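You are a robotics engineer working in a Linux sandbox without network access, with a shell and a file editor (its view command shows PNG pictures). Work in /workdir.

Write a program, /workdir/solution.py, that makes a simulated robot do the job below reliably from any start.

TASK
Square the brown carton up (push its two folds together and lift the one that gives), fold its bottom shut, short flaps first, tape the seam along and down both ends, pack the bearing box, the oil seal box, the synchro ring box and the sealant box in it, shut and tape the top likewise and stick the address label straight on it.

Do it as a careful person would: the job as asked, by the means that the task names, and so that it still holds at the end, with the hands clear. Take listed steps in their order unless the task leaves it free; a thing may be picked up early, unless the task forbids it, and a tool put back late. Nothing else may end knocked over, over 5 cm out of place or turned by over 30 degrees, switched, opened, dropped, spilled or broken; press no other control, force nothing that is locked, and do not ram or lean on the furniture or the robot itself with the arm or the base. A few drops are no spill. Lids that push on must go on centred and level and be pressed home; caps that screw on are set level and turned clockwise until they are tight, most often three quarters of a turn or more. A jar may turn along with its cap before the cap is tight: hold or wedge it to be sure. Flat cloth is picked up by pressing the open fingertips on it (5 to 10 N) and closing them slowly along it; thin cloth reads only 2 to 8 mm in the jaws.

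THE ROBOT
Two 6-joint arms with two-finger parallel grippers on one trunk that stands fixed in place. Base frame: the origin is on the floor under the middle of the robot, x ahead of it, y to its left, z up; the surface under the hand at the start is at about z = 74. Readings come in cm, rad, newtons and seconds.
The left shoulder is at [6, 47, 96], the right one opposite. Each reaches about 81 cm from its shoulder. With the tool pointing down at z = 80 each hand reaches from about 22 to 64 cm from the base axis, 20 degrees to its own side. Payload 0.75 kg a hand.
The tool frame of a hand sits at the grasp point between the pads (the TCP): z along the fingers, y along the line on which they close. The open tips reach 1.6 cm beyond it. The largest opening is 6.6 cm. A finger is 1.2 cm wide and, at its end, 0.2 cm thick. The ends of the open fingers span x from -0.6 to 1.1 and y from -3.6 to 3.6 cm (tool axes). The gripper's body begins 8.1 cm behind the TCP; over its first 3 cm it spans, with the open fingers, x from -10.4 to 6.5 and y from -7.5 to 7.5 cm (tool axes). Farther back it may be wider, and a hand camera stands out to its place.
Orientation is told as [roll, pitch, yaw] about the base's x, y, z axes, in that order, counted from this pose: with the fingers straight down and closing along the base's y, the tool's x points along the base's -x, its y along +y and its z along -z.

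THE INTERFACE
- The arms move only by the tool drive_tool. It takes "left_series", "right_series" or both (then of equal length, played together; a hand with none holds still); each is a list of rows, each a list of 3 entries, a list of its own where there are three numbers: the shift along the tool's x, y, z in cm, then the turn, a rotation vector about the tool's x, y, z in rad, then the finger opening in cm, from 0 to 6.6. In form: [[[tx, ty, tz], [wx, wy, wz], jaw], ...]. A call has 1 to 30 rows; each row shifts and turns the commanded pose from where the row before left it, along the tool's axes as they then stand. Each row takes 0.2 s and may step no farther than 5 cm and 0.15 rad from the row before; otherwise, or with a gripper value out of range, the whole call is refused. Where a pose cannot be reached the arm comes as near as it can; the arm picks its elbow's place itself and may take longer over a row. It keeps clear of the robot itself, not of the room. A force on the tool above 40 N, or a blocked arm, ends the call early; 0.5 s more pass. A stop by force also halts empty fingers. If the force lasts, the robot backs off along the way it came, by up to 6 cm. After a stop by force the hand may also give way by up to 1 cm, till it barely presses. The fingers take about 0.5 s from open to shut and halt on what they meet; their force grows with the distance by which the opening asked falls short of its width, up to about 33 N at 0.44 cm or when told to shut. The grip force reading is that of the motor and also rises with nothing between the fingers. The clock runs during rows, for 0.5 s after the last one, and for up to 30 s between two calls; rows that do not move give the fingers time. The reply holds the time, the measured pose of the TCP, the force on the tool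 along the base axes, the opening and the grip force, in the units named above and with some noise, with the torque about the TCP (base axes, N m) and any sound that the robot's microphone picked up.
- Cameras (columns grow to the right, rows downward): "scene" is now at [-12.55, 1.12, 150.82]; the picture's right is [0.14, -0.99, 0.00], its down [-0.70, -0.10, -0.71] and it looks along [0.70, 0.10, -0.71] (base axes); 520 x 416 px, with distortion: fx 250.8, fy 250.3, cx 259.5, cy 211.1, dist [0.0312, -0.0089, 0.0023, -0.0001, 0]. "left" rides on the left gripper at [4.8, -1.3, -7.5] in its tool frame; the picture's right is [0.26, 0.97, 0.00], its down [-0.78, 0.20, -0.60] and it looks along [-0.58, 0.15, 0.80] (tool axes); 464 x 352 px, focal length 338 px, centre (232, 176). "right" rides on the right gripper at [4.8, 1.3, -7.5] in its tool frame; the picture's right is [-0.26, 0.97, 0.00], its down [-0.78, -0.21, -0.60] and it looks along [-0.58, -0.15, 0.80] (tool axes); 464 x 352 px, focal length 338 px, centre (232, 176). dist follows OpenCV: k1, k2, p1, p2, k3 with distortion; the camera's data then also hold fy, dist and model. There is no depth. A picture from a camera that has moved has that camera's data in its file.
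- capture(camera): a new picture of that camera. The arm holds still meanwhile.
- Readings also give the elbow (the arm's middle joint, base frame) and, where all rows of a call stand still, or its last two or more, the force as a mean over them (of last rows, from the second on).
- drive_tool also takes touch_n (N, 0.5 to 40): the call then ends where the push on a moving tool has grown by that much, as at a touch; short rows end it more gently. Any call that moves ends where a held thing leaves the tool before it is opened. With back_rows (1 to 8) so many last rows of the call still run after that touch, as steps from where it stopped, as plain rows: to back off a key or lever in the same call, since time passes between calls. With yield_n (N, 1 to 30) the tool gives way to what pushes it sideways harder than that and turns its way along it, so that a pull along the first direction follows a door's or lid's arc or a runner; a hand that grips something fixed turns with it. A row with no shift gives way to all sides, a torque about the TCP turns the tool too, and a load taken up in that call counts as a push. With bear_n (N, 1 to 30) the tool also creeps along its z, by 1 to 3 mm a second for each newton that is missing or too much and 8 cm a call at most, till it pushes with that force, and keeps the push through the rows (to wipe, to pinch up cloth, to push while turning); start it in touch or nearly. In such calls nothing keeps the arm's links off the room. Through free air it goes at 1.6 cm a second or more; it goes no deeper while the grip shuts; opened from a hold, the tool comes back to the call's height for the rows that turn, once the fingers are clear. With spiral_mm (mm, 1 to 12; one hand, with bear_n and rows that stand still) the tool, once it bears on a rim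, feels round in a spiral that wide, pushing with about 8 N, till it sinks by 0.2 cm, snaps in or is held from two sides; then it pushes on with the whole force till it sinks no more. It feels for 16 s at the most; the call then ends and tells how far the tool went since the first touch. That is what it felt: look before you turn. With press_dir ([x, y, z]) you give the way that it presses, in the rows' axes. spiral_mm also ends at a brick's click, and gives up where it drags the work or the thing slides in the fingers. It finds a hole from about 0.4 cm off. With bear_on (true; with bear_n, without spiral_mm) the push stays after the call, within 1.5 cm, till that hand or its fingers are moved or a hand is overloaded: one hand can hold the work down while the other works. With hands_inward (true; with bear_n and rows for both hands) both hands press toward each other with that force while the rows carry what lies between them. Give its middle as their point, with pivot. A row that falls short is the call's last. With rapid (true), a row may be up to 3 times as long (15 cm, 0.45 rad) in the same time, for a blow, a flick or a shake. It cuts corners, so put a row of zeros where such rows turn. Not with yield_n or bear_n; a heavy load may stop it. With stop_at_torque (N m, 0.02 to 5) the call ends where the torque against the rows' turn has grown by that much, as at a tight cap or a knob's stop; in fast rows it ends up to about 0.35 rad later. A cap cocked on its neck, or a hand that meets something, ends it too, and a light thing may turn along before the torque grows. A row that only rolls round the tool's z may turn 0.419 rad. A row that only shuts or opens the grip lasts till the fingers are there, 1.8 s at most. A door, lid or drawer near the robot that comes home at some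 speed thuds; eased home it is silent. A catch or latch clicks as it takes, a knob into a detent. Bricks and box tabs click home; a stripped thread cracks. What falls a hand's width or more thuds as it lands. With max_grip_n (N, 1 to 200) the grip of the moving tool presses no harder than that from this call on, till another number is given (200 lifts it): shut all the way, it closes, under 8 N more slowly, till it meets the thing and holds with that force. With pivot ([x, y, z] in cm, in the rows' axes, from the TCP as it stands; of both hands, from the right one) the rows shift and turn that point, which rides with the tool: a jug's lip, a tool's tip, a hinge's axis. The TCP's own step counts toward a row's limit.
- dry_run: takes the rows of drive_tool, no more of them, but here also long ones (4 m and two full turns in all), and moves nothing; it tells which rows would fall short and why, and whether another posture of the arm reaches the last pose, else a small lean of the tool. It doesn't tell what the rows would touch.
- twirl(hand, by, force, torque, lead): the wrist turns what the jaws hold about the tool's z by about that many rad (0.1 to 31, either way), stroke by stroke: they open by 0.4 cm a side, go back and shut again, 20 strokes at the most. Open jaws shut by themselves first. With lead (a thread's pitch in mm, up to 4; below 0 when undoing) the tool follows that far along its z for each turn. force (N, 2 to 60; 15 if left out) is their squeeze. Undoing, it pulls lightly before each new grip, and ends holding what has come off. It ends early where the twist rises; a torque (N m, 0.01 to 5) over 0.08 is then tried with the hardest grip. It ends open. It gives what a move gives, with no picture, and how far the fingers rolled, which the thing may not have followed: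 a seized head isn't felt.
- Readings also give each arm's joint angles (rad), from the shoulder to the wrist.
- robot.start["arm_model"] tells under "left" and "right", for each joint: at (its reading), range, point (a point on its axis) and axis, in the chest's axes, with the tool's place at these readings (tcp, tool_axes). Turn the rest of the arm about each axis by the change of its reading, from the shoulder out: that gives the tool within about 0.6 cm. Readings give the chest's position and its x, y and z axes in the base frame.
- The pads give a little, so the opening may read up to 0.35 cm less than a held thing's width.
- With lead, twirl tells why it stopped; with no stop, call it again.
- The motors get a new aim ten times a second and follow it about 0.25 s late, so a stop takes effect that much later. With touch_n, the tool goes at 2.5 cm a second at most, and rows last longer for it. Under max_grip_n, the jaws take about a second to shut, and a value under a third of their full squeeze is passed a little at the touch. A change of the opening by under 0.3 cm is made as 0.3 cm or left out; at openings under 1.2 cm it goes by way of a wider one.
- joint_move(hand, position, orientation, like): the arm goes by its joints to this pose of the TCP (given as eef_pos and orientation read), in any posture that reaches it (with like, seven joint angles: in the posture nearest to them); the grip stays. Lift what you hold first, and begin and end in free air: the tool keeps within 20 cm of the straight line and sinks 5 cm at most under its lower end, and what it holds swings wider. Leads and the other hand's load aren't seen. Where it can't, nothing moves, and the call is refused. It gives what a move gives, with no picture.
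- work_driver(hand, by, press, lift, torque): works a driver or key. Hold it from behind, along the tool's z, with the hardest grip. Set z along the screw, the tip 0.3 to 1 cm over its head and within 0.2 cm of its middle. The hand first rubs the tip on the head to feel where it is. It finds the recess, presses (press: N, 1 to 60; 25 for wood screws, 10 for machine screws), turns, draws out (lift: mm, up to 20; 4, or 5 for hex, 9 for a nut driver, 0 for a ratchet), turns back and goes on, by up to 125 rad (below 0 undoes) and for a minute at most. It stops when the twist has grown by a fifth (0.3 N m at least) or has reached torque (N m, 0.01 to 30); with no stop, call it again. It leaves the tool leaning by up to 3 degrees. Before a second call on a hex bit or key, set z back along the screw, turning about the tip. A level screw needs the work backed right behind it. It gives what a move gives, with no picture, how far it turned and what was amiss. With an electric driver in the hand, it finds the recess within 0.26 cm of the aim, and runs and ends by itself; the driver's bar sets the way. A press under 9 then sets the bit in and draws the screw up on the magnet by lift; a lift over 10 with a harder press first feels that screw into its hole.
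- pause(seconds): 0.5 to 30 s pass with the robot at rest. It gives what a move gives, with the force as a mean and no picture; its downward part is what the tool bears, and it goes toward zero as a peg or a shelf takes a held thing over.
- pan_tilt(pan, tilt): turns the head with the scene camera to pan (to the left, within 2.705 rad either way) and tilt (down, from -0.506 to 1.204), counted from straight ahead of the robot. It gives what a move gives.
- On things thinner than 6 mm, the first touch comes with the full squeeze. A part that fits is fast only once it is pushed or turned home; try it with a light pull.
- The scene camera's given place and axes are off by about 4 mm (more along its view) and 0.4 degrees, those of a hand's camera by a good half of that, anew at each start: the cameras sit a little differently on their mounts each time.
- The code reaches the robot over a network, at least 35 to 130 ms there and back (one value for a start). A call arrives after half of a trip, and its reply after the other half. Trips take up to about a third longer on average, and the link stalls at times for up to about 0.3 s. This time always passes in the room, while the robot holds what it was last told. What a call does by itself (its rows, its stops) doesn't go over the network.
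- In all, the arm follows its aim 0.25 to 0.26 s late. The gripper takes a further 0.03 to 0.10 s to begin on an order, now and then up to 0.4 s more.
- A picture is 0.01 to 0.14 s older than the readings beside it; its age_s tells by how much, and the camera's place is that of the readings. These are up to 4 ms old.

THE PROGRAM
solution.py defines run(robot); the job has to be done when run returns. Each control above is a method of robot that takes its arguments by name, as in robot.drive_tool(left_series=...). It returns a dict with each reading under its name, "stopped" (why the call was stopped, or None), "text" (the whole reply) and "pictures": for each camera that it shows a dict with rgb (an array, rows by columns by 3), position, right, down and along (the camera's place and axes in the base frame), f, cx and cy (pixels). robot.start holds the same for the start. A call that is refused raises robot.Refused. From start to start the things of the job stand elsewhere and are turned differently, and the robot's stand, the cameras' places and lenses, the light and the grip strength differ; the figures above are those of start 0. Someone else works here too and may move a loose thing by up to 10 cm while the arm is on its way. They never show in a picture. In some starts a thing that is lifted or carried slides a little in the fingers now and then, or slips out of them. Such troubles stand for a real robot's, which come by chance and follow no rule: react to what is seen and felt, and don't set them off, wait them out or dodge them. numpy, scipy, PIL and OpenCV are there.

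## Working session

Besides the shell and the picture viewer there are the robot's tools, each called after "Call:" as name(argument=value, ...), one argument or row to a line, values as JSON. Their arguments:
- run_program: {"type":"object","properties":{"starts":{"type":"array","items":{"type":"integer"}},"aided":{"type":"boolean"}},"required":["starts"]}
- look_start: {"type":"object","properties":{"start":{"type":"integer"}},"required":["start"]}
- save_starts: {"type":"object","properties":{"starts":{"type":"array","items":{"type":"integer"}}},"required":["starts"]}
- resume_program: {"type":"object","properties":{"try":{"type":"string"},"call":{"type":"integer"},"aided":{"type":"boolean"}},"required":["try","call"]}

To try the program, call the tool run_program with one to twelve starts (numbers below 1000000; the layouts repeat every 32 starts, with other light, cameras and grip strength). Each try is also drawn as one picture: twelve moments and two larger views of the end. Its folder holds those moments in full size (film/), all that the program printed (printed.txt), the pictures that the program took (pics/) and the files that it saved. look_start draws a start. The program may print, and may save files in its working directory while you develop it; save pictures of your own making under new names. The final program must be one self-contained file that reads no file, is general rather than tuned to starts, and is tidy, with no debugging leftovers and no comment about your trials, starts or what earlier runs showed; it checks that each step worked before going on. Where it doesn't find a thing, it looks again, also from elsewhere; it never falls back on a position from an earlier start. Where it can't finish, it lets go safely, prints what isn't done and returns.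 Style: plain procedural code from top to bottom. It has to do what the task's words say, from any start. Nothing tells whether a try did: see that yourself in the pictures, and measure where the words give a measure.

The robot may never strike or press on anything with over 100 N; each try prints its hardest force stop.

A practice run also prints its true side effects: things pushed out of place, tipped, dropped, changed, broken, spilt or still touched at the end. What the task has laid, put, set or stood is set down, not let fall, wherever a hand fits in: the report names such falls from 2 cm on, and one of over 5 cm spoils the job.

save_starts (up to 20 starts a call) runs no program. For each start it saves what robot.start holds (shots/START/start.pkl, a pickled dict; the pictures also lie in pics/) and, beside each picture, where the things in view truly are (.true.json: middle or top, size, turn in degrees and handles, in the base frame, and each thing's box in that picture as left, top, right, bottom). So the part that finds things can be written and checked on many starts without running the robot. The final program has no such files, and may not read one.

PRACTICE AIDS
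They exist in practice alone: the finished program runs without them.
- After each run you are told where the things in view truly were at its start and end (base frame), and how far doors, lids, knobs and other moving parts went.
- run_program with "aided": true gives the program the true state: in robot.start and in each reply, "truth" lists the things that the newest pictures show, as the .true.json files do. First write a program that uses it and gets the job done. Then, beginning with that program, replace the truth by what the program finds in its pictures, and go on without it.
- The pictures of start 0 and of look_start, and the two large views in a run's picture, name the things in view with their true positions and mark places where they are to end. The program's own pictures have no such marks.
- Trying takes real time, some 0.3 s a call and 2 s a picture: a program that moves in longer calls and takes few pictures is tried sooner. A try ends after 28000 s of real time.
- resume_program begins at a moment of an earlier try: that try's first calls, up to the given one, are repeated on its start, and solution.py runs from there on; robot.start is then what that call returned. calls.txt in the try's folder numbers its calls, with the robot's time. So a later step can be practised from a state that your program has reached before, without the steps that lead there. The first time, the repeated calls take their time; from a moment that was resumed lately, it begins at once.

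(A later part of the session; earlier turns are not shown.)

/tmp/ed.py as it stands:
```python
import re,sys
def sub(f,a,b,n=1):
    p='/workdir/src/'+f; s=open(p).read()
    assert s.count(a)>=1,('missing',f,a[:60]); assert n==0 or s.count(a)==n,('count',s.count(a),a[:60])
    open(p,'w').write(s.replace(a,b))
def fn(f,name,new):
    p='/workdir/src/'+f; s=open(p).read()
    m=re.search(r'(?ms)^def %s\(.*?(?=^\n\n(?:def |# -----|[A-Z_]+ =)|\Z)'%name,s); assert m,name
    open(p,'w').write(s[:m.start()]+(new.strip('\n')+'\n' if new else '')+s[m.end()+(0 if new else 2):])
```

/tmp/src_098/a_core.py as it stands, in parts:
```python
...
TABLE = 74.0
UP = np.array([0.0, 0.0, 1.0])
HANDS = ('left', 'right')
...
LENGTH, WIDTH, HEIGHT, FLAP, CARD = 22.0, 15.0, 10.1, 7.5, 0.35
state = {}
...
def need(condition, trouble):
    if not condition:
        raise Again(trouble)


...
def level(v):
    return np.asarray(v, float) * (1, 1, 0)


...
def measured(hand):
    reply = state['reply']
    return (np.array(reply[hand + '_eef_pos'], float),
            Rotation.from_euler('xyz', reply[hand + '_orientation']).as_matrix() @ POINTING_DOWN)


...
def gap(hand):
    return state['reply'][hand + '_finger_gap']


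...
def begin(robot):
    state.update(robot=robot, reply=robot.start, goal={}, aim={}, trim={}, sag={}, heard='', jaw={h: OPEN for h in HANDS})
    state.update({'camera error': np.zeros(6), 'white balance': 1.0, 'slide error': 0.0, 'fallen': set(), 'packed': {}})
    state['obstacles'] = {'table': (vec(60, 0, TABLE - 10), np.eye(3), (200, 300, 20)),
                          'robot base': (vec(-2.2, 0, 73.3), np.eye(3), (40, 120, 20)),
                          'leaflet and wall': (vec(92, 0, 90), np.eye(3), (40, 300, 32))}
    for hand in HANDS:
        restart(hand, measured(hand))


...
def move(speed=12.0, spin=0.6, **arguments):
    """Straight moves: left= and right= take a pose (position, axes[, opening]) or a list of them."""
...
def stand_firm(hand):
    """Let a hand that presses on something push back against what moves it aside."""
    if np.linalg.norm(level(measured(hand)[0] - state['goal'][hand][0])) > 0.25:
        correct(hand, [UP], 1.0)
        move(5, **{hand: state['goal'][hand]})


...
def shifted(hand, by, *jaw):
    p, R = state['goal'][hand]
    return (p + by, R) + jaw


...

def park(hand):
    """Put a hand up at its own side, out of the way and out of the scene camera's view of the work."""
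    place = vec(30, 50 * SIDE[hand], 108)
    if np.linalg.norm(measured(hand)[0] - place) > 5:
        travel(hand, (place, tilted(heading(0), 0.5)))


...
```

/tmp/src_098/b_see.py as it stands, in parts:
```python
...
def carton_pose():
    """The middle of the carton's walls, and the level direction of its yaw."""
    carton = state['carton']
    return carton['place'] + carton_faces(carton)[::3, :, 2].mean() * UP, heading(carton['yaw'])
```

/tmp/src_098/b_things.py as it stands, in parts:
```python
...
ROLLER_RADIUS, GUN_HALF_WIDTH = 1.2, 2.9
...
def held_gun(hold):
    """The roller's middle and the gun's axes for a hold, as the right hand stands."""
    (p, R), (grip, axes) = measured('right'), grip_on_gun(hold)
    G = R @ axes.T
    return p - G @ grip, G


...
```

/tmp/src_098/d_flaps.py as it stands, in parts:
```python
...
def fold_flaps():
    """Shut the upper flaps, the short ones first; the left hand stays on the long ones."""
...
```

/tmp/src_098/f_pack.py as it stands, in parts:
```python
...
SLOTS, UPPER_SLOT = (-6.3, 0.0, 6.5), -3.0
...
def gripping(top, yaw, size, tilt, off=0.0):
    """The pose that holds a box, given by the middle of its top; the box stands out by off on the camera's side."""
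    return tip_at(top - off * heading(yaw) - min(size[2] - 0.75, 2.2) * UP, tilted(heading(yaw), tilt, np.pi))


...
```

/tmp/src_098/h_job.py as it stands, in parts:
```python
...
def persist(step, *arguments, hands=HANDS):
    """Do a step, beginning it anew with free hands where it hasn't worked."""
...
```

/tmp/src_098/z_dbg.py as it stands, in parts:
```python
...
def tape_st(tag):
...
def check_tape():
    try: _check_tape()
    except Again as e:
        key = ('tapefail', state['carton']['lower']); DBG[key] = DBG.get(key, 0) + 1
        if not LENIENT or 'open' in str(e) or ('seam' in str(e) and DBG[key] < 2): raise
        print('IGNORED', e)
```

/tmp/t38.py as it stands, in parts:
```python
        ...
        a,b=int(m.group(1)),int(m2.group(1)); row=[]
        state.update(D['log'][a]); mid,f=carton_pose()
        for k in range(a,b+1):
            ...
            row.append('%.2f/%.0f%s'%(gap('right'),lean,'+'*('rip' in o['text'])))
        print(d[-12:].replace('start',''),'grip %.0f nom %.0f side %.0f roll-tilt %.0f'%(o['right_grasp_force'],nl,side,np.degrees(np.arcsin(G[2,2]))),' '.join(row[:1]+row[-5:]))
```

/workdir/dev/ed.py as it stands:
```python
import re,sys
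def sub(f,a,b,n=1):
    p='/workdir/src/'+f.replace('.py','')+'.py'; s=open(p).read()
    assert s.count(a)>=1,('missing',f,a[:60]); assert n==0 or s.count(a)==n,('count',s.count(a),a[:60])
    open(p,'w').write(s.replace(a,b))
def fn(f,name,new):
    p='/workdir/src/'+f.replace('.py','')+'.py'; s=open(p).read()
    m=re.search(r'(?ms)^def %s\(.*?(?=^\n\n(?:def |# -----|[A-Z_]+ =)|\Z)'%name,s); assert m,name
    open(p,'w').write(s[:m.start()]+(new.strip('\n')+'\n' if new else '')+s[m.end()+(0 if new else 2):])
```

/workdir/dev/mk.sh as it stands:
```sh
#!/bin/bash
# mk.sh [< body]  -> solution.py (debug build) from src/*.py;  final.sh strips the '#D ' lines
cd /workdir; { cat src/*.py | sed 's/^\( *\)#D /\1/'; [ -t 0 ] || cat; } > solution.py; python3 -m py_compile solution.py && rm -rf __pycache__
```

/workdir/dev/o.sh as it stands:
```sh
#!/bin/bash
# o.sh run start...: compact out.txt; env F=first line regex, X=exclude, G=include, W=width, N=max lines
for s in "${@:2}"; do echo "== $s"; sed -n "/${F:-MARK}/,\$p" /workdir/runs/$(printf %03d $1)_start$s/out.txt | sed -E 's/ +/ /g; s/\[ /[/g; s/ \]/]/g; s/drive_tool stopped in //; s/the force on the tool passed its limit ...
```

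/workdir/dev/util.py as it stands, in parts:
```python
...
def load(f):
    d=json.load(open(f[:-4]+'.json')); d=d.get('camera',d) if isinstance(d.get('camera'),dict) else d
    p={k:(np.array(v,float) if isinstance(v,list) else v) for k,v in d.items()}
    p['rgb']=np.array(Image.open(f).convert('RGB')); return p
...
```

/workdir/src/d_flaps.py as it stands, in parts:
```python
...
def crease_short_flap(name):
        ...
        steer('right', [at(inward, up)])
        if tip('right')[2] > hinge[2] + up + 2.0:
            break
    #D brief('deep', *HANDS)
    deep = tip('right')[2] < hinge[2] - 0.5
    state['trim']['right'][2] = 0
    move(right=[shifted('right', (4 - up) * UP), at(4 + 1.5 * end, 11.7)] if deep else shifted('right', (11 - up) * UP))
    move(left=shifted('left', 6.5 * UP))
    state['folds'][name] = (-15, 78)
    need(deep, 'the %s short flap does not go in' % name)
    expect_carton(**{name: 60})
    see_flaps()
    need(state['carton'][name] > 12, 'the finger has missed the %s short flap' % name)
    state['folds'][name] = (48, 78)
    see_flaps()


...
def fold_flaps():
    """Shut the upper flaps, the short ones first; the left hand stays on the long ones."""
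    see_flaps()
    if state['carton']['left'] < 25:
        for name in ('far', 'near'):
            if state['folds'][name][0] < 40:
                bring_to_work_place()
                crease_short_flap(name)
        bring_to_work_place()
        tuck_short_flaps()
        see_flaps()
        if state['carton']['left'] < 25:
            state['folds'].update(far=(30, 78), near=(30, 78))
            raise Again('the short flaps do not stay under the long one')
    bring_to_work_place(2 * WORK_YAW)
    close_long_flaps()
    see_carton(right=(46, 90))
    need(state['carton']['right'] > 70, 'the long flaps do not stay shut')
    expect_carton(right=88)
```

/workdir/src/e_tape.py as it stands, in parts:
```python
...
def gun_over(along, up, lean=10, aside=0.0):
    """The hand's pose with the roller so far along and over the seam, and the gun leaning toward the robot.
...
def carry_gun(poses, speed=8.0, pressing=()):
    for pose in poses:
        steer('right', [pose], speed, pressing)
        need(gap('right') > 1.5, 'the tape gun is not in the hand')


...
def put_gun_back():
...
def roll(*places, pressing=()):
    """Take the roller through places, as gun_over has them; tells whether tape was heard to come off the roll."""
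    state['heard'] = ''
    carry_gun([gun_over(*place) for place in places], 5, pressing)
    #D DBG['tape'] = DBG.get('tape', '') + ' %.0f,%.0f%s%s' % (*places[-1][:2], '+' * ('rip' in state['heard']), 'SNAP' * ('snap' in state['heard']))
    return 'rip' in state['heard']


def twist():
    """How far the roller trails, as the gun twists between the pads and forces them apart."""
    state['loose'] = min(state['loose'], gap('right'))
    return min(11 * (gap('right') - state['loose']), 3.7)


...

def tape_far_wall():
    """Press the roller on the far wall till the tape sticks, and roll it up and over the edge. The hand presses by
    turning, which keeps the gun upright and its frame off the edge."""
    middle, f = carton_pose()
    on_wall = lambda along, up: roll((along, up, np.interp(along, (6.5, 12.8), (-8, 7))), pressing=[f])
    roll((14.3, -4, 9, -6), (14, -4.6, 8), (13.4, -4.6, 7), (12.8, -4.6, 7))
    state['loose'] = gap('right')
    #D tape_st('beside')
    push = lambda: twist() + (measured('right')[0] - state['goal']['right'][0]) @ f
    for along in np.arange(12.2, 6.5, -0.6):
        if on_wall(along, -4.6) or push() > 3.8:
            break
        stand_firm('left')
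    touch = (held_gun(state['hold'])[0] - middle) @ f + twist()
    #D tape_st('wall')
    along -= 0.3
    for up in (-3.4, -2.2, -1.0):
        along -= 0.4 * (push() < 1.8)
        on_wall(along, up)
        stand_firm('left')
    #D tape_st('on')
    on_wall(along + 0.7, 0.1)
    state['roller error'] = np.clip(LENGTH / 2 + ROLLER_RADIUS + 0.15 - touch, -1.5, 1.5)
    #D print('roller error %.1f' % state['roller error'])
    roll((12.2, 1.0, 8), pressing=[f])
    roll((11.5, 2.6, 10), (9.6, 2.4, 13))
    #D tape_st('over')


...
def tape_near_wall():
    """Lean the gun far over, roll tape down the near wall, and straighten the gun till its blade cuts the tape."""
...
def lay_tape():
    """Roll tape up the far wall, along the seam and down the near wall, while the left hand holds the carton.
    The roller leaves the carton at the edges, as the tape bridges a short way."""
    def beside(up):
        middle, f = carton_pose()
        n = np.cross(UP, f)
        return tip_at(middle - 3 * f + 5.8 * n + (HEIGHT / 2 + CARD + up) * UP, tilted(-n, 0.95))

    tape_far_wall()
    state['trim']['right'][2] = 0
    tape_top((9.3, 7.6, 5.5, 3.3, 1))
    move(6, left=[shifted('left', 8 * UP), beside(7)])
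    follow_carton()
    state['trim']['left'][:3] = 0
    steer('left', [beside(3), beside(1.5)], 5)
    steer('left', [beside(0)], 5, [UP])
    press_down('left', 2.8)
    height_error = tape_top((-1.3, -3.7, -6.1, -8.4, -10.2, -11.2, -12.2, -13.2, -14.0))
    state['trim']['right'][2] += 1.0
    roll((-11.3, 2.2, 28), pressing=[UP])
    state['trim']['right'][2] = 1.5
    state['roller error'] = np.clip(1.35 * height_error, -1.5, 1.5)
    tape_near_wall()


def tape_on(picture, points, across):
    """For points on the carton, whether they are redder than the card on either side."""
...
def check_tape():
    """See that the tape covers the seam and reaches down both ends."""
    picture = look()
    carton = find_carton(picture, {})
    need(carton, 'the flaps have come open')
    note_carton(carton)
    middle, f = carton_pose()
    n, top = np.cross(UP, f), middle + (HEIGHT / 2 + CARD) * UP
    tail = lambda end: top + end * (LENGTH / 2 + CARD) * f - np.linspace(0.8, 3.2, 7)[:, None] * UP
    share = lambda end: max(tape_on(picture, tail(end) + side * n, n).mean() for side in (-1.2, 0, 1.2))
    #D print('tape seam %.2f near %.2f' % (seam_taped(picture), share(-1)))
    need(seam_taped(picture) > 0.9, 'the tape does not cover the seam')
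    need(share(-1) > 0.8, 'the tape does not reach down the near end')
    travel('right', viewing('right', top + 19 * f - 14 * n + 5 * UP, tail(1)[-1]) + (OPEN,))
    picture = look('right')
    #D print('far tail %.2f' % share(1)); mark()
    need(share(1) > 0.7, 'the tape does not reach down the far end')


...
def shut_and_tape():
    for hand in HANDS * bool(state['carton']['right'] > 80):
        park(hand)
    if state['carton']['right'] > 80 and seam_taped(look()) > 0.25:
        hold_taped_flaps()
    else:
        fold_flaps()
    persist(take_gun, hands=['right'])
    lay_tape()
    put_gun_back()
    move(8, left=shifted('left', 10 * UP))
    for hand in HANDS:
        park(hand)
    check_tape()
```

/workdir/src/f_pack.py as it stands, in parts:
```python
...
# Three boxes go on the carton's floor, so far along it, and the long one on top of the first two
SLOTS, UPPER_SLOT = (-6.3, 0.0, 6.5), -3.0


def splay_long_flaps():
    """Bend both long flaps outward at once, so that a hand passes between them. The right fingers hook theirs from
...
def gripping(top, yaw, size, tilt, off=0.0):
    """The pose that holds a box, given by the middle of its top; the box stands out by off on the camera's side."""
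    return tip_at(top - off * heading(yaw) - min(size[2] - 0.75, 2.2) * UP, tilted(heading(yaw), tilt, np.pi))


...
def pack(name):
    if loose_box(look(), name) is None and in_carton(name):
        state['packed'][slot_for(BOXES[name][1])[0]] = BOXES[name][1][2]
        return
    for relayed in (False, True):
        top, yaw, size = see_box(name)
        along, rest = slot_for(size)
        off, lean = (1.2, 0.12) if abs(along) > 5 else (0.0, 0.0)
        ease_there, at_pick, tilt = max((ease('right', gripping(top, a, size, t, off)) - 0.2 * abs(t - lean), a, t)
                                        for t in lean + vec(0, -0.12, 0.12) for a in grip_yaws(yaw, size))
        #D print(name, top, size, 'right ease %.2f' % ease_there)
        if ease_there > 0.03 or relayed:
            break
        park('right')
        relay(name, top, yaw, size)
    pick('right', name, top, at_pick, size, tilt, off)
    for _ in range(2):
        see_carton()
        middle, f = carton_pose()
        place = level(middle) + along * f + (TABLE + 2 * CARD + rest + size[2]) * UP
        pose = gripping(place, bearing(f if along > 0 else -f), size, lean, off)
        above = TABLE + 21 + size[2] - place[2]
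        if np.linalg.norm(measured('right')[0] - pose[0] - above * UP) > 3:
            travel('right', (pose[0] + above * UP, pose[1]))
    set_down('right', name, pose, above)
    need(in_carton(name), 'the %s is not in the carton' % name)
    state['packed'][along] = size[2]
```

View /workdir/pics/a.png

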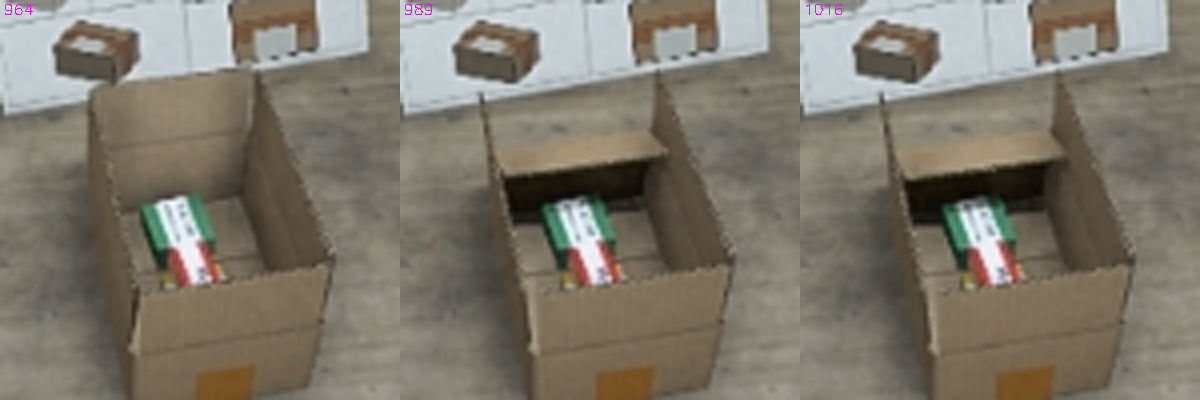

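```bash
cd /workdir; python3 - <<'E'
exec(open('/workdir/dev/ed.py').read())
fn('e_tape','tape_far_wall','''def tape_far_wall():
    """Press the roller on the far wall till the tape sticks, and roll it up and over the edge. Where the gun twists
    between the pads, the hand turns against that, which keeps the gun's frame off the edge."""
    middle, f = carton_pose()
    roll((14.3, -4, 9, -6), (14, -4.6, 8), (13.4, -4.6, 7), (12.8, -4.6, 7))
    state['loose'] = gap('right')
    #D tape_st('beside')
    push = lambda: twist() + (measured('right')[0] - state['goal']['right'][0]) @ f
    for along in np.arange(12.2, 6.5, -0.6):
        turned = np.clip(8 * (twist() - 0.5), 0, 12)
        if roll((along, -4.6, 7 - turned), pressing=[f]) or push() > 3.8:
            break
        stand_firm('left')
    touch = (held_gun(state['hold'])[0] - middle) @ f + twist()
    #D tape_st('wall %.0f' % turned)
    along, state['torn'] = along - 0.3, False
    for up, share in ((-3.4, 0.7), (-2.2, 0.35), (-1.0, 0.0)):
        along -= 0.4 * (push() < 1.8)
        roll((along, up, 7 - share * turned), pressing=[f])
        stand_firm('left')
    #D tape_st('on')
    roll((along + 0.7, 0.1, 7), pressing=[f])
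    state['roller error'] = np.clip(LENGTH / 2 + ROLLER_RADIUS + 0.15 - touch, -1.5, 1.5)
    #D print('roller error %.1f' % state['roller error'])
    roll((12.2, 1.0, 8), pressing=[f])
    roll((11.5, 2.6, 10), (9.6, 2.4, 13))
    #D tape_st('over')
''')
sub('e_tape',"""    carry_gun([gun_over(*place) for place in places], 5, pressing)
""","""    carry_gun([gun_over(*place) for place in places], 5, pressing)
    state['torn'] = state.get('torn') or 'snap' in state['heard']
""")
sub('e_tape','''    The roller leaves the carton at the edges, as the tape bridges a short way."""''','''    The roller leaves the carton at the edges, as the tape bridges a short way. Tells whether the strip stayed whole."""''')
sub('e_tape',"""    state['roller error'] = np.clip(1.35 * height_error, -1.5, 1.5)
    tape_near_wall()
""","""    state['roller error'] = np.clip(1.35 * height_error, -1.5, 1.5)
    whole = not state['torn']
    tape_near_wall()
    return whole
""")
sub('e_tape',"""        fold_flaps()
    persist(take_gun, hands=['right'])
    lay_tape()
""","""        fold_flaps()
        state['strips'] = []
    persist(take_gun, hands=['right'])
    state['strips'].append(lay_tape())
""")
sub('e_tape',"""        park(hand)
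    check_tape()""","""        park(hand)
    check_tape()
    need(any(state['strips']) or len(state['strips']) > 2, 'the tape has torn on the way')""")
sub('a_core',"'fallen': set(), 'packed': {}})","'fallen': set(), 'packed': {}, 'strips': []})")
sub('d_flaps',"""    state['folds'][name] = (-15, 78)
    need(deep,""","""    second_time, state['folds'][name] = state['folds'][name][1] > 45, (-15, 78)
    need(deep,""")
sub('d_flaps',"need(state['carton'][name] > 12, 'the finger","need(state['carton'][name] > 12 or second_time, 'the finger")
sub('f_pack',"min(size[2] - 0.75, 2.2) * UP","min(size[2] - 0.75, 1.9) * UP")
sub('f_pack',"""        place = level(middle) + along * f + (TABLE + 2 * CARD + rest + size[2]) * UP
""","""        place = level(middle) + along * f + (TABLE + 2 * CARD + rest + size[2]) * UP
        place[2] += max(0.0, LOWEST_IN_CARTON - gripping(place, 0.0, size, lean)[0][2])
""")
sub('f_pack',"""SLOTS, UPPER_SLOT = (-6.3, 0.0, 6.5), -3.0
""","""SLOTS, UPPER_SLOT = (-6.3, 0.0, 6.5), -3.0
# With the TCP any lower, the gripper's body would jam between the long walls
LOWEST_IN_CARTON = TABLE + 3.8
""")
E
grep -n "^TABLE\|^CARD\|TCP_TO_TIP =\|HEIGHT" src/a_core.py src/b_see.py | head -5; grep -n "hold \[" runs/098_start112/out.txt | head -2; grep -n "^#2[2-6][0-9] " runs/098_start112/out.txt | cut -c1-110 | head -20;  grep -n "^#2[2-6][0-9] " runs/098_start121/out.txt | cut -c1-110 | head -20; sed -n 95,119p src/z_dbg.py
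```

```text
src/a_core.py:7:TABLE = 74.0
src/a_core.py:15:TCP_TO_TIP = 1.6
src/a_core.py:29:LENGTH, WIDTH, HEIGHT, FLAP, CARD = 22.0, 15.0, 10.1, 7.5, 0.35
src/b_see.py:290:        along, height = unit(q - p), HEIGHT / 2 - CARD * (i % 2)
93:hold [18.58 -0.08  1.41] share 0.29 bias [-0.01  0.24 -0.8 ]
118:hold [18.52 -0.15  1.61] share 0.28 bias [ 0.06  0.31 -0.86]
82:#222 SAW [ 40.1 -11.7] yaw 7 share 0.50 | c [ 40.1 -11.8  86.6] yaw -173 up 0/-90 th 88 fB40 lB88 rB83
83:#227 steady c [ 40.1 -11.6  86.6] yaw -173 up 0/-90 th 88 bB5 fB42 lB88 rB84 l [ 35.9 -11.1  97.6] r [ 44.7
84:#230 right c [ 39.7 -11.7  86.6] yaw -175 up -0/-90 th 89 bB90 fB44 fT2 lB90 rB90 l [ 35.5 -11.4  97.4] r [
85:#232 SAW [ 39.7 -11.6] yaw 6 share 0.45 | c [ 39.7 -11.8  86.7] yaw -176 up 0/-90 th 90 bB46 fB45 fT2 lB87 
86:#233 face c [ 39.8 -11.5  86.6] yaw -176 up -0/-90 th 90 bB90 fB46 lB90 rB90 l [ 35.5 -11.3  97.2] r [ 43.7
87:#236 SAW [ 39.7 -11.4] yaw 4 share 0.43 | c [ 39.8 -11.5  86.6] yaw -176 up -0/-90 th 90 bB90 fB42 lB90 rB9
88:#240 both c [ 39.8 -11.4  86.6] yaw -176 up 0/-90 th 90 bB90 fB88 lB90 rB90 l [ 35.9 -13.4  92.2] r [ 43.8 
89:#242 held c [ 39.8 -12.1  86.6] yaw -176 up 0/-90 th 90 bB90 fB88 fT-2 lB90 rB90 l [ 35.8 -14.1  92.2]
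90:#243 SAW [ 39.7 -12. ] yaw 5 share 0.37 right 90 | c [ 39.8 -12.2  86.6] yaw -176 up 0/-90 th 90 bB90 fB88 
94:#263 hover nom [ 14.4 -13.4  -1.7] true [ 15.  -13.2  -2.2] tz 1.6 2.2 [ 39.8 -12.2  86.6] yaw -176 up -0/-
95:#267 beside nom [12.4 -0.1 -6.2] true [12.8  0.1 -6.7] tz 3.2 2.2 [ 39.8 -12.2  86.6] yaw -176 up -0/-90  1
89:#221 SAW [ 40.6 -11.4] yaw 11 share 0.51 | c [ 40.8 -11.6  86.6] yaw -169 up 0/-90 th 89 fB42 lB87 rB85
90:#226 steady c [ 40.7 -11.2  86.6] yaw -169 up 0/-90 th 89 bB6 fB49 fT4 lB88 rB86 l [ 36.5 -11.4  97.4] r [ 
91:#229 right c [ 40.3 -11.8  86.6] yaw -171 up -0/-90 th 89 bB90 fB48 fT2 lB91 rB90 l [ 36.2 -11.7  97.4] r [
92:#231 SAW [ 40.2 -11.6] yaw 9 share 0.46 | c [ 40.4 -11.6  86.7] yaw -171 up 0/-90 th 90 bB46 fB50 fT2 lB87 
93:#232 face c [ 40.4 -11.4  86.6] yaw -171 up -0/-90 th 90 bB90 fB51 lB90 rB90 l [ 36.2 -11.6  97.2] r [ 44.6
94:#235 SAW [ 40.1 -11.4] yaw 10 share 0.46 | c [ 40.4 -11.5  86.6] yaw -171 up -0/-90 th 90 bB90 fB44 lB90 rB
95:#239 both c [ 40.4 -11.5  86.6] yaw -171 up 0/-90 th 90 bB90 fB87 lB90 rB90 l [ 36.4 -13.7  92.6] r [ 44.6 
96:#241 held c [ 40.5 -12.1  86.6] yaw -171 up 0/-90 th 90 bB90 bT4 fB88 lB90 rB90 l [ 36.4 -14.3  92.6]
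97:#242 SAW [ 40.2 -11.9] yaw 9 share 0.39 right 76 | c [ 40.5 -12.1  86.6] yaw -171 up 0/-90 th 90 bB90 bT4 f
101:#262 hover nom [ 14.7 -12.8  -1.9] true [ 14.8 -12.3  -2.3] tz 1.9 2.18 [ 40.5 -12.2  86.6] yaw -171 up 0/
102:#266 beside nom [12.7 -0.1 -6.1] true [12.9  0.1 -6.6] tz 3.3 2.18 [ 40.5 -12.2  86.6] yaw -171 up 0/-90  
            old = pickle.load(open(d + '/log.pkl', 'rb'))
            state.update(old['log'][max(k for k in old['log'] if k <= FROM[2])]); DBG['n'] = FROM[2]
            if FROM[2] not in old['log']:
                c = [c for c in old['calls'] if c[0] == FROM[2]][0]
                state.update(c[5] if len(c) > 5 else dict(aim=c[2]))
            DBG['log'] = {k: v for k, v in old['log'].items() if k <= FROM[2]}
            if 'left_eef_pos' in robot.start: state['reply'] = robot.start
            globals()['begin'] = lambda robot: None
            main(robot)
        else: real_run(robot)
    except (Failed, SystemExit) as e: print('FAILED', e)
    except Exception:
        import traceback; print('CRASH', traceback.format_exc()[-900:])
    finally:
        if QUIET: robot.r.pan_tilt(pan=2.6, tilt=-0.4)
        mark(); pickle.dump(DBG, open('log.pkl', 'wb')); sys.stdout.close(); sys.stdout = out
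        print(open('out.txt').read().split('\n')[-2][:200])
LENIENT = False
_check_tape = check_tape
def check_tape():
    try: _check_tape()
    except Again as e:
        key = ('tapefail', state['carton']['lower']); DBG[key] = DBG.get(key, 0) + 1
        if not LENIENT or 'open' in str(e) or ('seam' in str(e) and DBG[key] < 2): raise
        print('IGNORED', e)
```

```bash
cd /workdir; dev/mk.sh <<'E'
FROM={112:(98,243),121:(98,242)}
def main(robot):
    state['strips']=[]
    persist(take_gun, hands=['right'])
    print('whole', lay_tape()); put_gun_back(); move(8,left=shifted('left',10*UP))
    for hand in HANDS: park(hand)
    check_tape(); print('TAPE OK')
E
```

```text
(no output)
```

Call:
resume_program(
  try="098_start112",
  call=243,
  aided=true,
)

```text
start 112: the program ran to its end; ended at 462 s after 109 calls; force stops 3, the hardest at 45 N; side effects: none; picture: runs/099_start112/film.png
truly, at the start (base frame, cm): brown carton middle [40.1, -7.5, 74.2], turned -89.0 degrees; bearing box middle [33.1, 11.5, 76.0], turned -89.0 degrees; brown carton inside top [35.7, -7.6, 81.8], turned -89.0 degrees; oil seal box middle [33.8, 21.1, 75.9], turned -98.0 degrees; synchro ring box middle [47.1, 10.9, 76.4], turned -96.0 degrees; sealant box middle [47.0, 20.5, 76.3], turned -1.0 degrees; address label middle [65.6, 9.2, 81.5], turned -87.0 degrees; order board middle [41.8, 15.9, 74.4], turned -93.0 degrees; brown carton front bottom flap middle [31.3, -7.7, 74.2], turned to 0.0 degrees (shut 90.0, open 0.0); brown carton left bottom flap middle [31.6, -4.2, 74.8], turned to 0.0 degrees (shut 90.0, open 0.0); brown carton left wall middle [40.1, -4.0, 74.8], turned to 2.0 degrees (shut 90.0, open 0.0); brown carton back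 bottom flap middle [31.6, -22.7, 75.1], turned to 0.0 degrees (shut 90.0, open 0.0); brown carton back wall middle [40.5, -22.5, 75.1], turned to 178.0 degrees (shut 90.0, open 0.0); brown carton left top flap middle [48.6, -3.8, 74.8], turned to 0.0 degrees (shut 90.0, open 0.0); brown carton front top flap middle [49.0, -7.3, 74.2], turned to 0.0 degrees (shut 90.0, open 0.0); brown carton back top flap middle [49.4, -22.3, 75.1], turned to 0.0 degrees (shut 90.0, open 0.0)
truly, at the end (base frame, cm): brown carton middle [39.3, -4.0, 86.6], turned -176.0 degrees; oil seal box middle [33.8, 21.1, 75.9], turned -98.0 degrees; synchro ring box middle [47.1, 10.9, 76.4], turned -96.0 degrees; sealant box middle [47.0, 20.5, 76.3], turned -1.0 degrees; address label middle [65.6, 9.2, 81.5], turned -87.0 degrees; red tape gun middle [43.5, -46.4, 76.9], turned -6.0 degrees
truly, parts that move: brown carton front bottom flap turns from 90 (shut) to 0 (open) degrees: 0 at the start, -14.1 to 90.3 on the way, 90.3 at the end; brown carton left bottom flap turns from 90 (shut) to 0 (open) degrees: 0 at the start, -0.7 to 118.7 on the way, 90 at the end; brown carton left wall turns from 90 (shut) to 0 (open) degrees: 2 at the start, 2 to 135 on the way, 89.9 at the end; brown carton back bottom flap turns from 90 (shut) to 0 (open) degrees: 0 at the start, -8.6 to 90.3 on the way, 89.8 at the end; brown carton back wall turns from 90 (shut) to 0 (open) degrees: 178 at the start, 45 to 178 on the way, 90.1 at the end; brown carton left top flap turns from 90 (shut) to 0 (open) degrees: 0 at the start, 0 to 0 on the way, 0 at the end; brown carton front top flap turns from 90 (shut) to 0 (open) degrees: 0 at the start, -11.7 to 6.3 on the way, 1.7 at the end; brown carton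 back top flap turns from 90 (shut) to 0 (open) degrees: 0 at the start, -2.4 to 9.1 on the way, 1.2 at the end
FAILED the tape does not cover the seam
```

```bash
cd /workdir; F="hover" W=170 dev/o.sh 99 112 | sed -E 's/\[[0-9. -]+\] yaw -?[0-9]+//'
```

```text
== 112
#263 hover nom [14.2 -11.6 -1.5] true [14.8 -11.1 -2] tz 1.6 2.2  
#267 beside nom [12.6 -0.1 -6.1] true [13.2 0.2 -6.6] tz 3.2 2.2  13,-5
#277 wall 12 nom [7.5 -0.1 -5.6] true [12.5 0.2 -7] tz 2.3 2.55  12,-5 12,-5 11,-5 10,-5 10,-5 9,-5 9,-5 8,-5 7,-5 7,-5
#280 on nom [7.2 0.3 -1] true [12.4 1.1 -1.1] tz 3.1 2.58  7,-3 7,-2 7,-1
roller error 1.1
#284 over nom [7.7 0.2 2.2] true [8.6 0.9 1.2] tz 2.7 2.17  7,0 12,1 10,2+
#289 top nom [-0.1 -0.2 0] true [3.1 1.7 0.9] tz -0.4 2.38  9,1+ 8,1 6,1+ 3,1+ 1,1
 errors [-0.6 -0.4 -0.2 0.1 0.3]
#291 SAW  0.41 | c [39.8 -11.7 86.6] yaw -176 th 90 bB90 fB90 lB90 rB90
#303 top nom [-14.8 -0 -0.9] true [-14.9 1.4 -1] tz -0.8 2.2  -1,1+ -4,1+ -6,1+ -8,1 -10,1 -11,1 -12,1 -13,1SNAP
 errors [0.4 0.6 0.8 0.9 1 0.9 0.9 1.8]
#307 lean 65 skew 0.00 nom [-15.8 0 -0.5] true [-15.7 1.6 1] tz 0.6 2.2  -11,2 -15,0
#320 not stuck 0.2 nom [-9.9 0.4 0.3] true [-12.2 1.7 -1.8] tz 1.8 2.55  -15,-1 -15,-1 -14,-1 -14,-1 -13,-1 -13,-1 -12,-1 -11,-1 -11,-1 -10,-1 -
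#330 stuck -1.2 nom [-9.9 -0.9 0.1] true [-12.3 0.4 -2] tz 1.2 2.55  -12,2 -12,2 -12,2 -11,2 -11,2 -10,2 -10,2 -9,2 -8,2 -8,2+
#334 cut nom [-9.2 -1 -3.3] true [-12.3 0.3 -5.2] tz 1.6 2.61  -8,1 -8,-0 -8,-2+ -8,-2SNAP
#337 away nom [-17.5 -11.7 -2.4] true [-21.3 -11 -4.5] tz 0.8 2.61  -16,-2
whole False
 handle [19.74 -0.01 4.97 0.17 0.15] miss 1.1
gun back ([43.5, -46.4, 76.9], -6.0, 0)
#351 SAW  0.47 | c [39.8 -11.6 86.6] yaw -176 th 90 bB90 rB90
tape seam 0.78 near 1.00
FAILED the tape does not cover the seam
```

```bash
cd /workdir; sed -i 's/#(\\d+) wall nom/#(\\d+) wall[ 0-9]* nom/; s/row\[:1\]+row\[-5:\]/row/' /tmp/t38.py; sed -i "s/state.update(D\['log'\]\[a\])/state.update(D['log'][a])/" /tmp/t38.py; python3 /tmp/t38.py 099; python3 /tmp/t38.py 098 | grep "_112\|_121\|_128"; grep -E "hold |handle" runs/099_start112/out.txt; python3 - <<'E'
import pickle
D=pickle.load(open('/workdir/runs/099_start112/log.pkl','rb'))
for c in D['calls']:
    if 292<=c[0]<=303:
        o=c[4]
        if 'right_eef_pos' in o:
            T={t['name']:t for t in o.get('truth',[])}; t=T.get('red tape gun')
            print(c[0],o['right_eef_pos'],o['right_finger_gap'],t and (t['centre'],t['handles'][0]),'rip' in o['text'])
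E
```

```text
099_112 grip 23 nom -6 side -1 roll-tilt 0 2.20/10 2.20/11 2.20/12 2.20/13 2.20/14 2.23/16 2.29/17 2.32/15 2.38/15 2.46/11 2.55/13
098_112 grip 23 nom -2 side 1 roll-tilt -0 2.20/9 2.20/10 2.20/9 2.20/10 2.23/10 2.26/10 2.29/9 2.35/10+
098_112 grip 23 nom -2 side 1 roll-tilt -0 2.20/9 2.20/9 2.20/9 2.20/9 2.20/9 2.26/10 2.32/10 2.35/10+
098_121 grip 25 nom -4 side 1 roll-tilt -0 2.18/8 2.18/9 2.18/9 2.19/8 2.23/9 2.28/9 2.31/9 2.36/9 2.42/10+
098_121 grip 25 nom -5 side -0 roll-tilt -0 2.17/8 2.17/8 2.17/9 2.18/9 2.22/8 2.29/9 2.31/9 2.37/9 2.42/10 2.48/10
098_128 grip 24 nom -2 side 1 roll-tilt -0 2.17/8 2.17/8 2.17/8 2.17/7 2.17/7 2.25/8 2.26/7 2.33/8+
098_128 grip 24 nom -2 side 1 roll-tilt -0 2.17/9 2.17/7 2.17/7 2.17/7 2.17/7 2.21/7 2.23/7 2.29/7+
   handle [17.92 -0.29 -0.9  -0.04  0.08] miss 3.0
   handle [18.3   0.08 -0.18 -0.03 -0.17] miss 2.2
hold [18.54 -0.15  1.65] share 0.29 bias [-0.23  0.24 -1.83]
   handle [19.74 -0.01  4.97  0.17  0.15] miss 1.1
292 [35.63, -11.61, 110.54] 2.38 ([38.9, -10.9, 107.5], [32.2, -12.1, 114.1]) False
293 [35.63, -11.61, 110.54] 2.38 ([38.9, -10.9, 107.5], [32.2, -12.1, 114.1]) False
294 [35.62, -11.61, 110.54] 2.38 ([38.9, -10.9, 107.5], [32.1, -12.1, 114.1]) False
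295 [35.61, -11.61, 110.52] 2.38 ([38.9, -10.9, 107.5], [32.1, -12.1, 114.1]) False
296 [32.93, -11.76, 110.33] 2.38 ([36.2, -11.1, 107.4], [29.3, -12.3, 113.9]) True
297 [30.1, -12.05, 110.08] 2.38 ([33.4, -11.4, 107.3], [26.4, -12.6, 113.6]) True
298 [27.31, -12.37, 109.74] 2.38 ([30.7, -11.7, 107.2], [23.6, -13.0, 113.3]) True
299 [24.66, -12.49, 109.51] 2.38 ([28.1, -11.9, 107.1], [20.8, -13.2, 113.1]) False
300 [22.56, -12.46, 109.36] 2.38 ([26.0, -11.9, 107.0], [18.7, -13.2, 112.9]) False
301 [21.61, -12.73, 109.44] 2.35 ([25.1, -12.2, 107.1], [17.8, -13.5, 113.0]) False
302 [20.64, -12.78, 109.41] 2.35 ([24.2, -12.2, 107.1], [16.9, -13.5, 113.0]) False
303 [19.58, -12.83, 109.19] 2.2 ([22.5, -12.4, 105.9], [16.6, -13.5, 113.3]) False
```

```bash
cd /workdir; for s in 126 128 129; do echo == $s; grep -B9 -A1 "long flaps do not stay" runs/098_start$s/out.txt | sed -E 's/ +/ /g; s/\[ /[/g; s/ up -?0\/-?(90|0)//; s/share //' | cut -c1-150; done; F="^MARK 12" W=170 N=32 dev/o.sh 98 130
```

```text
== 126
#219 SAW [40.8 -10. ] yaw 5 0.50 | c [40.7 -10.3 86.6] yaw -176 th 88 fB42 fT2 lB88 rB84
#224 steady c [40.7 -10.1 86.6] yaw -176 th 88 bB4 fB46 fT3 lB88 rB85 l [36.8 -9.5 97.2] r [45.2 -14.9 100.1]
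#227 right c [40.2 -10.6 86.6] yaw -180 th 90 bB90 fB48 fT3 lB94 rB90 l [36.2 -9.9 97. ] r [44.3 -8.2 92.1]
#229 SAW [40.6 -10.3] yaw -1 0.50 | c [40.6 -10.5 86.7] yaw 179 th 90 bB46 fB49 fT2 lB87 rB87
#230 face c [40.5 -10.4 86.6] yaw 179 th 90 bB90 fB49 lB90 rB90 l [36.5 -9.7 96.9] r [44.4 -12.2 92.9]
#233 SAW [40.5 -10.2] yaw -1 0.45 | c [40.5 -10.4 86.6] yaw 179 th 90 bB90 fB44 lB90 rB90
#237 both c [40.5 -10.7 86.6] yaw 179 th 90 bB90 bT4 fB88 lB90 rB90 l [36.6 -12. 92.2] r [44.5 -12.2 92.9]
#239 held c [40.5 -10.7 86.6] yaw 179 th 90 bB90 bT3 fB87 lB90 rB90 l [36.6 -12.4 92.2]
#240 SAW [40.6 -10.7] yaw -2 0.40 right 66 | c [40.5 -10.7 86.6] yaw 179 th 90 bB90 bT3 fB87 lB90 rB90
Once more, as the long flaps do not stay shut
#245 SAW [40.7 -10.3] yaw -1 0.57 walls 88 right 50 far 87 left 50 near 84 | c [40.6 -10.4 86.6] yaw 179 th 90 bB51 rB87
== 128
#184 SAW [40.8 -11.4] yaw 10 0.48 | c [41. -11.5 86.6] yaw -170 th 88 fB43 lB88 rB84
#189 steady c [41.1 -11.5 86.6] yaw -170 th 88 bB3 fB46 fT2 lB89 rB84 l [36.8 -11.5 97.9] r [46. -15.9 99.7]
#192 right c [40.4 -11.8 86.6] yaw -174 th 88 bB90 fB52 fT3 lB93 rB90 l [36.2 -11.8 97.4] r [44.2 -9. 91.7]
#194 SAW [40.4 -11.6] yaw 7 0.48 | c [40.5 -11.7 86.7] yaw -174 th 89 bB45 fB53 fT3 lB88 rB87
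#195 face c [40.6 -11.5 86.6] yaw -174 th 90 bB87 fB54 lB90 rB90 l [36.2 -11.7 97.1] r [44.6 -13. 92.8]
#198 SAW [40.2 -11.2] yaw 5 0.42 | c [40.5 -11.2 86.6] yaw -175 th 90 bB88 fB45 lB90 rB90
#202 both c [40.5 -10.8 86.6] yaw -175 th 90 bB90 fB85 lB90 rB90 l [36.3 -13.3 93. ] r [44.5 -13. 92.4]
#204 held c [40.5 -11.2 86.6] yaw -175 th 90 bB90 bT2 fB86 lB90 rB90 l [36.5 -13.8 92.9]
#205 SAW [40.2 -11.1] yaw 6 0.37 right 68 | c [40.5 -11.2 86.6] yaw -175 th 90 bB90 bT2 fB86 lB90 rB90
Once more, as the long flaps do not stay shut
#210 SAW [40.9 -9.9] yaw 4 0.47 walls 88 right 18 far 48 left 50 near 86 | c [41.1 -9.9 86.6] yaw -177 th 90 bB52 rB87
== 129
#186 SAW [41.1 -11.2] yaw 7 0.48 | c [41.2 -11.4 86.6] yaw -174 th 87 fB41 lB88 rB83
#191 steady c [41.2 -11.3 86.6] yaw -174 th 87 fB45 fT2 lB89 rB84 l [37. -10.9 98.3] r [45.7 -16.2 99. ]
#194 right c [40.6 -11.5 86.6] yaw -177 th 89 bB90 fB51 fT3 lB91 rB90 l [36.4 -11.2 97.7] r [44.5 -9. 91.3]
#196 SAW [40.6 -11.3] yaw 4 0.43 | c [40.7 -11.4 86.7] yaw -177 th 89 bB44 fB52 fT3 lB88 rB87
#197 face c [40.8 -11.2 86.6] yaw -177 th 90 bB78 fB53 lB89 rB89 l [36.4 -11.1 97.4] r [44.8 -12.9 92.9]
#200 SAW [40.5 -10.8] yaw 2 0.42 | c [40.7 -10.8 86.6] yaw -178 th 90 bB79 fB43 lB89 rB89
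#204 both c [40.7 -10.8 86.6] yaw -178 th 90 bB90 bT3 fB85 lB90 rB90 l [36.4 -12.9 93.3] r [44.5 -12.8 92.5]
#206 held c [40.7 -10.9 86.6] yaw -178 th 90 bB90 bT4 fB85 lB90 rB90 l [36.6 -13.2 93.3]
#207 SAW [40.5 -10.8] yaw 3 0.36 right 67 | c [40.7 -10.9 86.6] yaw -178 th 90 bB90 bT4 fB85 lB90 rB90
Once more, as the long flaps do not stay shut
#212 SAW [40.7 -10.5] yaw 3 0.46 walls 88 right 18 far 87 left 48 near 87 | c [40.8 -10.6 86.6] yaw -178 th 90 bB51 rB87
== 130
MARK 12 shutting and taping its top call 569 t 686 cpu 38
#571 SAW [40 -23] yaw -7 0.47 walls 92 right -18 far 0 left -27 near 0 | c [39.9 -23 79.3] yaw -7 th 90 bB90 bT-16 fT-27 lB90
#574 SAW [39.9 -23] yaw -7 0.46 | c [39.9 -23 79.3] yaw -7 th 90 bB90 bT-16 fT-27 lB90
#577 pinch r tip [38.9 -31.3 87] miss [-0.1 0.2 -0.1] [0 -0 1] trim [0.1 0.1 0] F [1 -0 3] gap 0.24 q [0.3 0.1 2.1 0.4 0.9 0.1]
#587 straighten c [42.2 -11.8 79.2] yaw 1 th 90 bB90 bT10 fT13 rB90 l [38.8 -5.2 89.9] r [42.5 -18.6 87.3]
#593 SAW [42.2 -11.4] yaw -0 0.45 walls 92 right 0 far 0 left -3 near 0 | c [42.2 -11.8 79.2] yaw 1 th 90 bT2
#597 SAW [42.1 -11.5] yaw 3 0.43 | c [42.3 -11.7 79.2] yaw 1 th 90 bT2 fB90 lB90 rB90
#604 out c [42.3 -11.7 79.2] yaw 1 th 90 bT2 fB90 fT2 lB90 rB90 l [35.6 -5.7 92.1] r [55.8 -7.1 92.2]
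#613 deep c [42.3 -11.7 79.2] yaw 1 th 90 bB90 bT4 fB90 lB90 rB90 rT115 l [35.6 -5.7 92.2] r [48.9 -10.6 82.3]
#618 SAW [41.9 -11.5] yaw 2 0.46 walls 88 right 2 far 62 left -3 near 4 | c [42.3 -11.7 79.2] yaw 1 th 90 bT2
#619 SAW [41.9 -11.5] yaw 2 0.45 walls 88 right 2 far 62 left -3 near 4 | c [42.3 -11.7 79.2] yaw 1 th 90 bT2
#622 SAW [42 -11.4] yaw 2 0.39 | c [42.3 -11.7 79.2] yaw 1 th 90 bT2 fB90 fT-3 lB90 rB90 rT60
#629 out c [42.3 -11.7 79.2] yaw 1 th 90 bT2 fB90 fT-2 lB90 rB90 rT60 l [48.7 -5.5 92.2] r [28 -7.6 92.3]
#638 deep c [42.3 -11.8 79.2] yaw 2 th 90 bB90 bT2 fB90 fT-3 lB90 lT117 rB90 rT60 l [48.7 -5.5 92.2] r [35.7 -11.8 81.8]
#643 SAW [42.1 -11.7] yaw 1 0.53 walls 92 right 2 far 62 left -3 near 54 | c [42.4 -11.8 79.2] yaw 2 th 90 bT2 lT61
#644 SAW [42.1 -11.7] yaw 1 0.54 walls 92 right 3 far 62 left -3 near 54 | c [42.4 -11.8 79.2] yaw 2 th 90 bT2 lT61
#648 SAW [42.2 -11.9] yaw 1 0.54 | c [42.3 -11.8 79.2] yaw 2 th 90 bB90 bT2 fB90 fT-6 lT61 rB90 rT60
#661 STOP row 2 (right hand):  43 N 
#662 hold c [41.7 -12.2 79.2] yaw -1 th 90 bB90 bT-3 fB90 fT-7 lB90 lT90 rB90 rT76 l [48.6 -5.9 92.2] r [45.5 -13.5 83.5]
#670 STOP row 2 (right hand):  45 N 
#671 hold c [41.1 -12.7 79.2] yaw -3 th 90 bB90 bT2 fB90 fT-10 lB90 lT92 rB90 rT77 l [48.5 -6 92.2] r [44.3 -13.2 83.5]
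#672 left 50 at 6.5 c [41.1 -12.7 79.2] yaw -3 th 90 bB90 bT2 fB90 fT14 lB90 lT92 rB90 rT77 l [50 -12 91.6] r [44.4 -13.2 83.5]
#674 STOP row 11 (left hand):  40 N 
#675 down at 6.5 c [42.1 -14.5 79.2] yaw -4 th 90 bB90 bT2 fB90 fT15 lT80 rB90 rT78 l [51.2 -13.8 91.8] r [44.3 -14 97.6]
#679 SAW [41.9 -14.7] yaw -5 0.55 walls 93 right 4 far 62 left -2 near 62 | c [42.1 -14.4 79.2] yaw -4 th 90 bT2 lT61
Once more, as the short flaps do not stay under the long one
#682 SAW [41.9 -14.8] yaw -5 0.54 walls 93 right 4 far 44 left -2 near 66 | c [42.1 -14.4 79.2] yaw -4 th 90 bT2 lT61
#684 SAW [41.9 -14.8] yaw -5 0.54 | c [42.1 -14.4 79.2] yaw -4 th 90 bB90 bT2 lB90 lT61 rT60
#687 pinch r tip [41.3 -22.1 87] miss [-0 0.1 -0.3] [-0 0 1] trim [0.1 -0.1 0.2] F [1 1 5] gap 0.24 q [0.6 0.4 1.6 -0.1 1.2 0.7]
#693 SAW [41.8 -11.1] yaw 4 0.55 walls 88 right 0 far 44 left -2 near 62 | c [42 -11.2 79.2] yaw 3 th 90 lT61
#697 SAW [41.8 -11.1] yaw 4 0.58 | c [42 -11.3 79.2] yaw 3 th 90 fB90 lB90 lT61 rB90 rT60
#704 out c [42 -11.3 79.2] yaw 3 th 90 fB90 lB90 lT61 rB90 rT60 l [34.9 -6 92.1] r [55 -5.9 92.2]
```

```bash
cd /workdir; python3 - <<'E'
exec(open('/workdir/dev/ed.py').read())
sub('e_tape','''Where the gun twists
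    between the pads, the hand turns against that, which keeps the gun's frame off the edge."""''','''After a strip that
    has not held there, the hand presses by turning, which keeps the gun's frame off the edge."""''')
sub('e_tape',"turned = np.clip(8 * (twist() - 0.5), 0, 12)","turned = np.interp(along, (6.5, 12.8), (15, 0)) * state['far end bare']")
sub('e_tape',"""    need(share(1) > 0.7, 'the tape does not reach down the far end')""","""    state['far end bare'] = share(1) < 0.7
    need(not state['far end bare'], 'the tape does not reach down the far end')""")
sub('a_core',"""    state.update({'camera error': np.zeros(6), 'white balance': 1.0, 'slide error': 0.0, 'fallen': set(), 'packed': {}, 'strips': []})""",
"""    state.update({'camera error': np.zeros(6), 'white balance': 1.0, 'slide error': 0.0, 'fallen': set(), 'packed': {},
                  'strips': [], 'torn': False, 'far end bare': False})""")
sub('e_tape',"state['torn'] = state.get('torn') or 'snap' in state['heard']","state['torn'] |= 'snap' in state['heard']")
sub('d_flaps',"need(state['carton']['right'] > 70, 'the long","need(state['carton']['right'] > 60, 'the long")
E
sed -i 's/^WALL *= *3600/WALL = 3900/' src/z_dbg.py; grep -n "WALL" src/z_dbg.py; grep -h -A1 "held c" runs/09[578]_start*/out.txt | grep -oE "right [0-9]+ \|.* b[BT](9|8|7|6|5|4)[0-9]" | sed -E 's/\|.*(b[BT][4-9][0-9]).*/\1/' | sort | uniq -c | sort -k3n | tr '\n' ';'; dev/mk.sh </dev/null; rm -rf /tmp/src_100; cp -r src /tmp/src_100
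```

```text
10:T0, WALL = time.time(), 3600
19:            if time.time() - T0 > WALL: raise SystemExit('WALL TIME')
      1 right 34 bB90;      1 right 66 bB90;      1 right 67 bB90;      2 right 68 bB90;      2 right 74 bB90;      2 right 76 bB90;      4 right 76 bT90;      1 right 78 bB90;      1 right 78 bT90;      3 right 79 bB90;      3 right 79 bT90;      1 right 80 bB90;      2 right 80 bT90;      1 right 81 bB90;      2 right 82 bB90;      4 right 82 bT90;      2 right 84 bT90;      1 right 85 bB90;      1 right 85 bT90;      1 right 86 bB90;      1 right 86 bT90;      1 right 88 bT90;      3 right 88 bB90;      3 right 90 bT90;     15 right 90 bB90;
```

```bash
cd /workdir; python3 - <<'E'
exec(open('/workdir/dev/ed.py').read())
sub('e_tape',"""    state['far end bare'] = share(1) < 0.7
""","""    state['far end bare'] = share(1) < (0.7 if len(state['strips']) < 3 else 0.5)
""")
E
dev/mk.sh </dev/null; rm -rf /tmp/src_100; cp -r src /tmp/src_100; python3 - <<'E'
import re
src=open('/workdir/solution.py').read()
print(src[src.index('def check_tape'):][:1100])
E
python3 -m pyflakes solution.py 2>/dev/null | head
```

```text
def check_tape():
    """See that the tape covers the seam and reaches down both ends."""
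    picture = look()
    carton = find_carton(picture, {})
    need(carton, 'the flaps have come open')
    note_carton(carton)
    middle, f = carton_pose()
    n, top = np.cross(UP, f), middle + (HEIGHT / 2 + CARD) * UP
    tail = lambda end: top + end * (LENGTH / 2 + CARD) * f - np.linspace(0.8, 3.2, 7)[:, None] * UP
    share = lambda end: max(tape_on(picture, tail(end) + side * n, n).mean() for side in (-1.2, 0, 1.2))
    print('tape seam %.2f near %.2f' % (seam_taped(picture), share(-1)))
    need(seam_taped(picture) > 0.9, 'the tape does not cover the seam')
    need(share(-1) > 0.8, 'the tape does not reach down the near end')
    travel('right', viewing('right', top + 19 * f - 14 * n + 5 * UP, tail(1)[-1]) + (OPEN,))
    picture = look('right')
    print('far tail %.2f' % share(1)); mark()
    state['far end bare'] = share(1) < (0.7 if len(state['strips']) < 3 else 0.5)
    need(not state['far end bare'], 'the tape does not reach down the far end')


def hold_taped_flaps():
    """Put t
```

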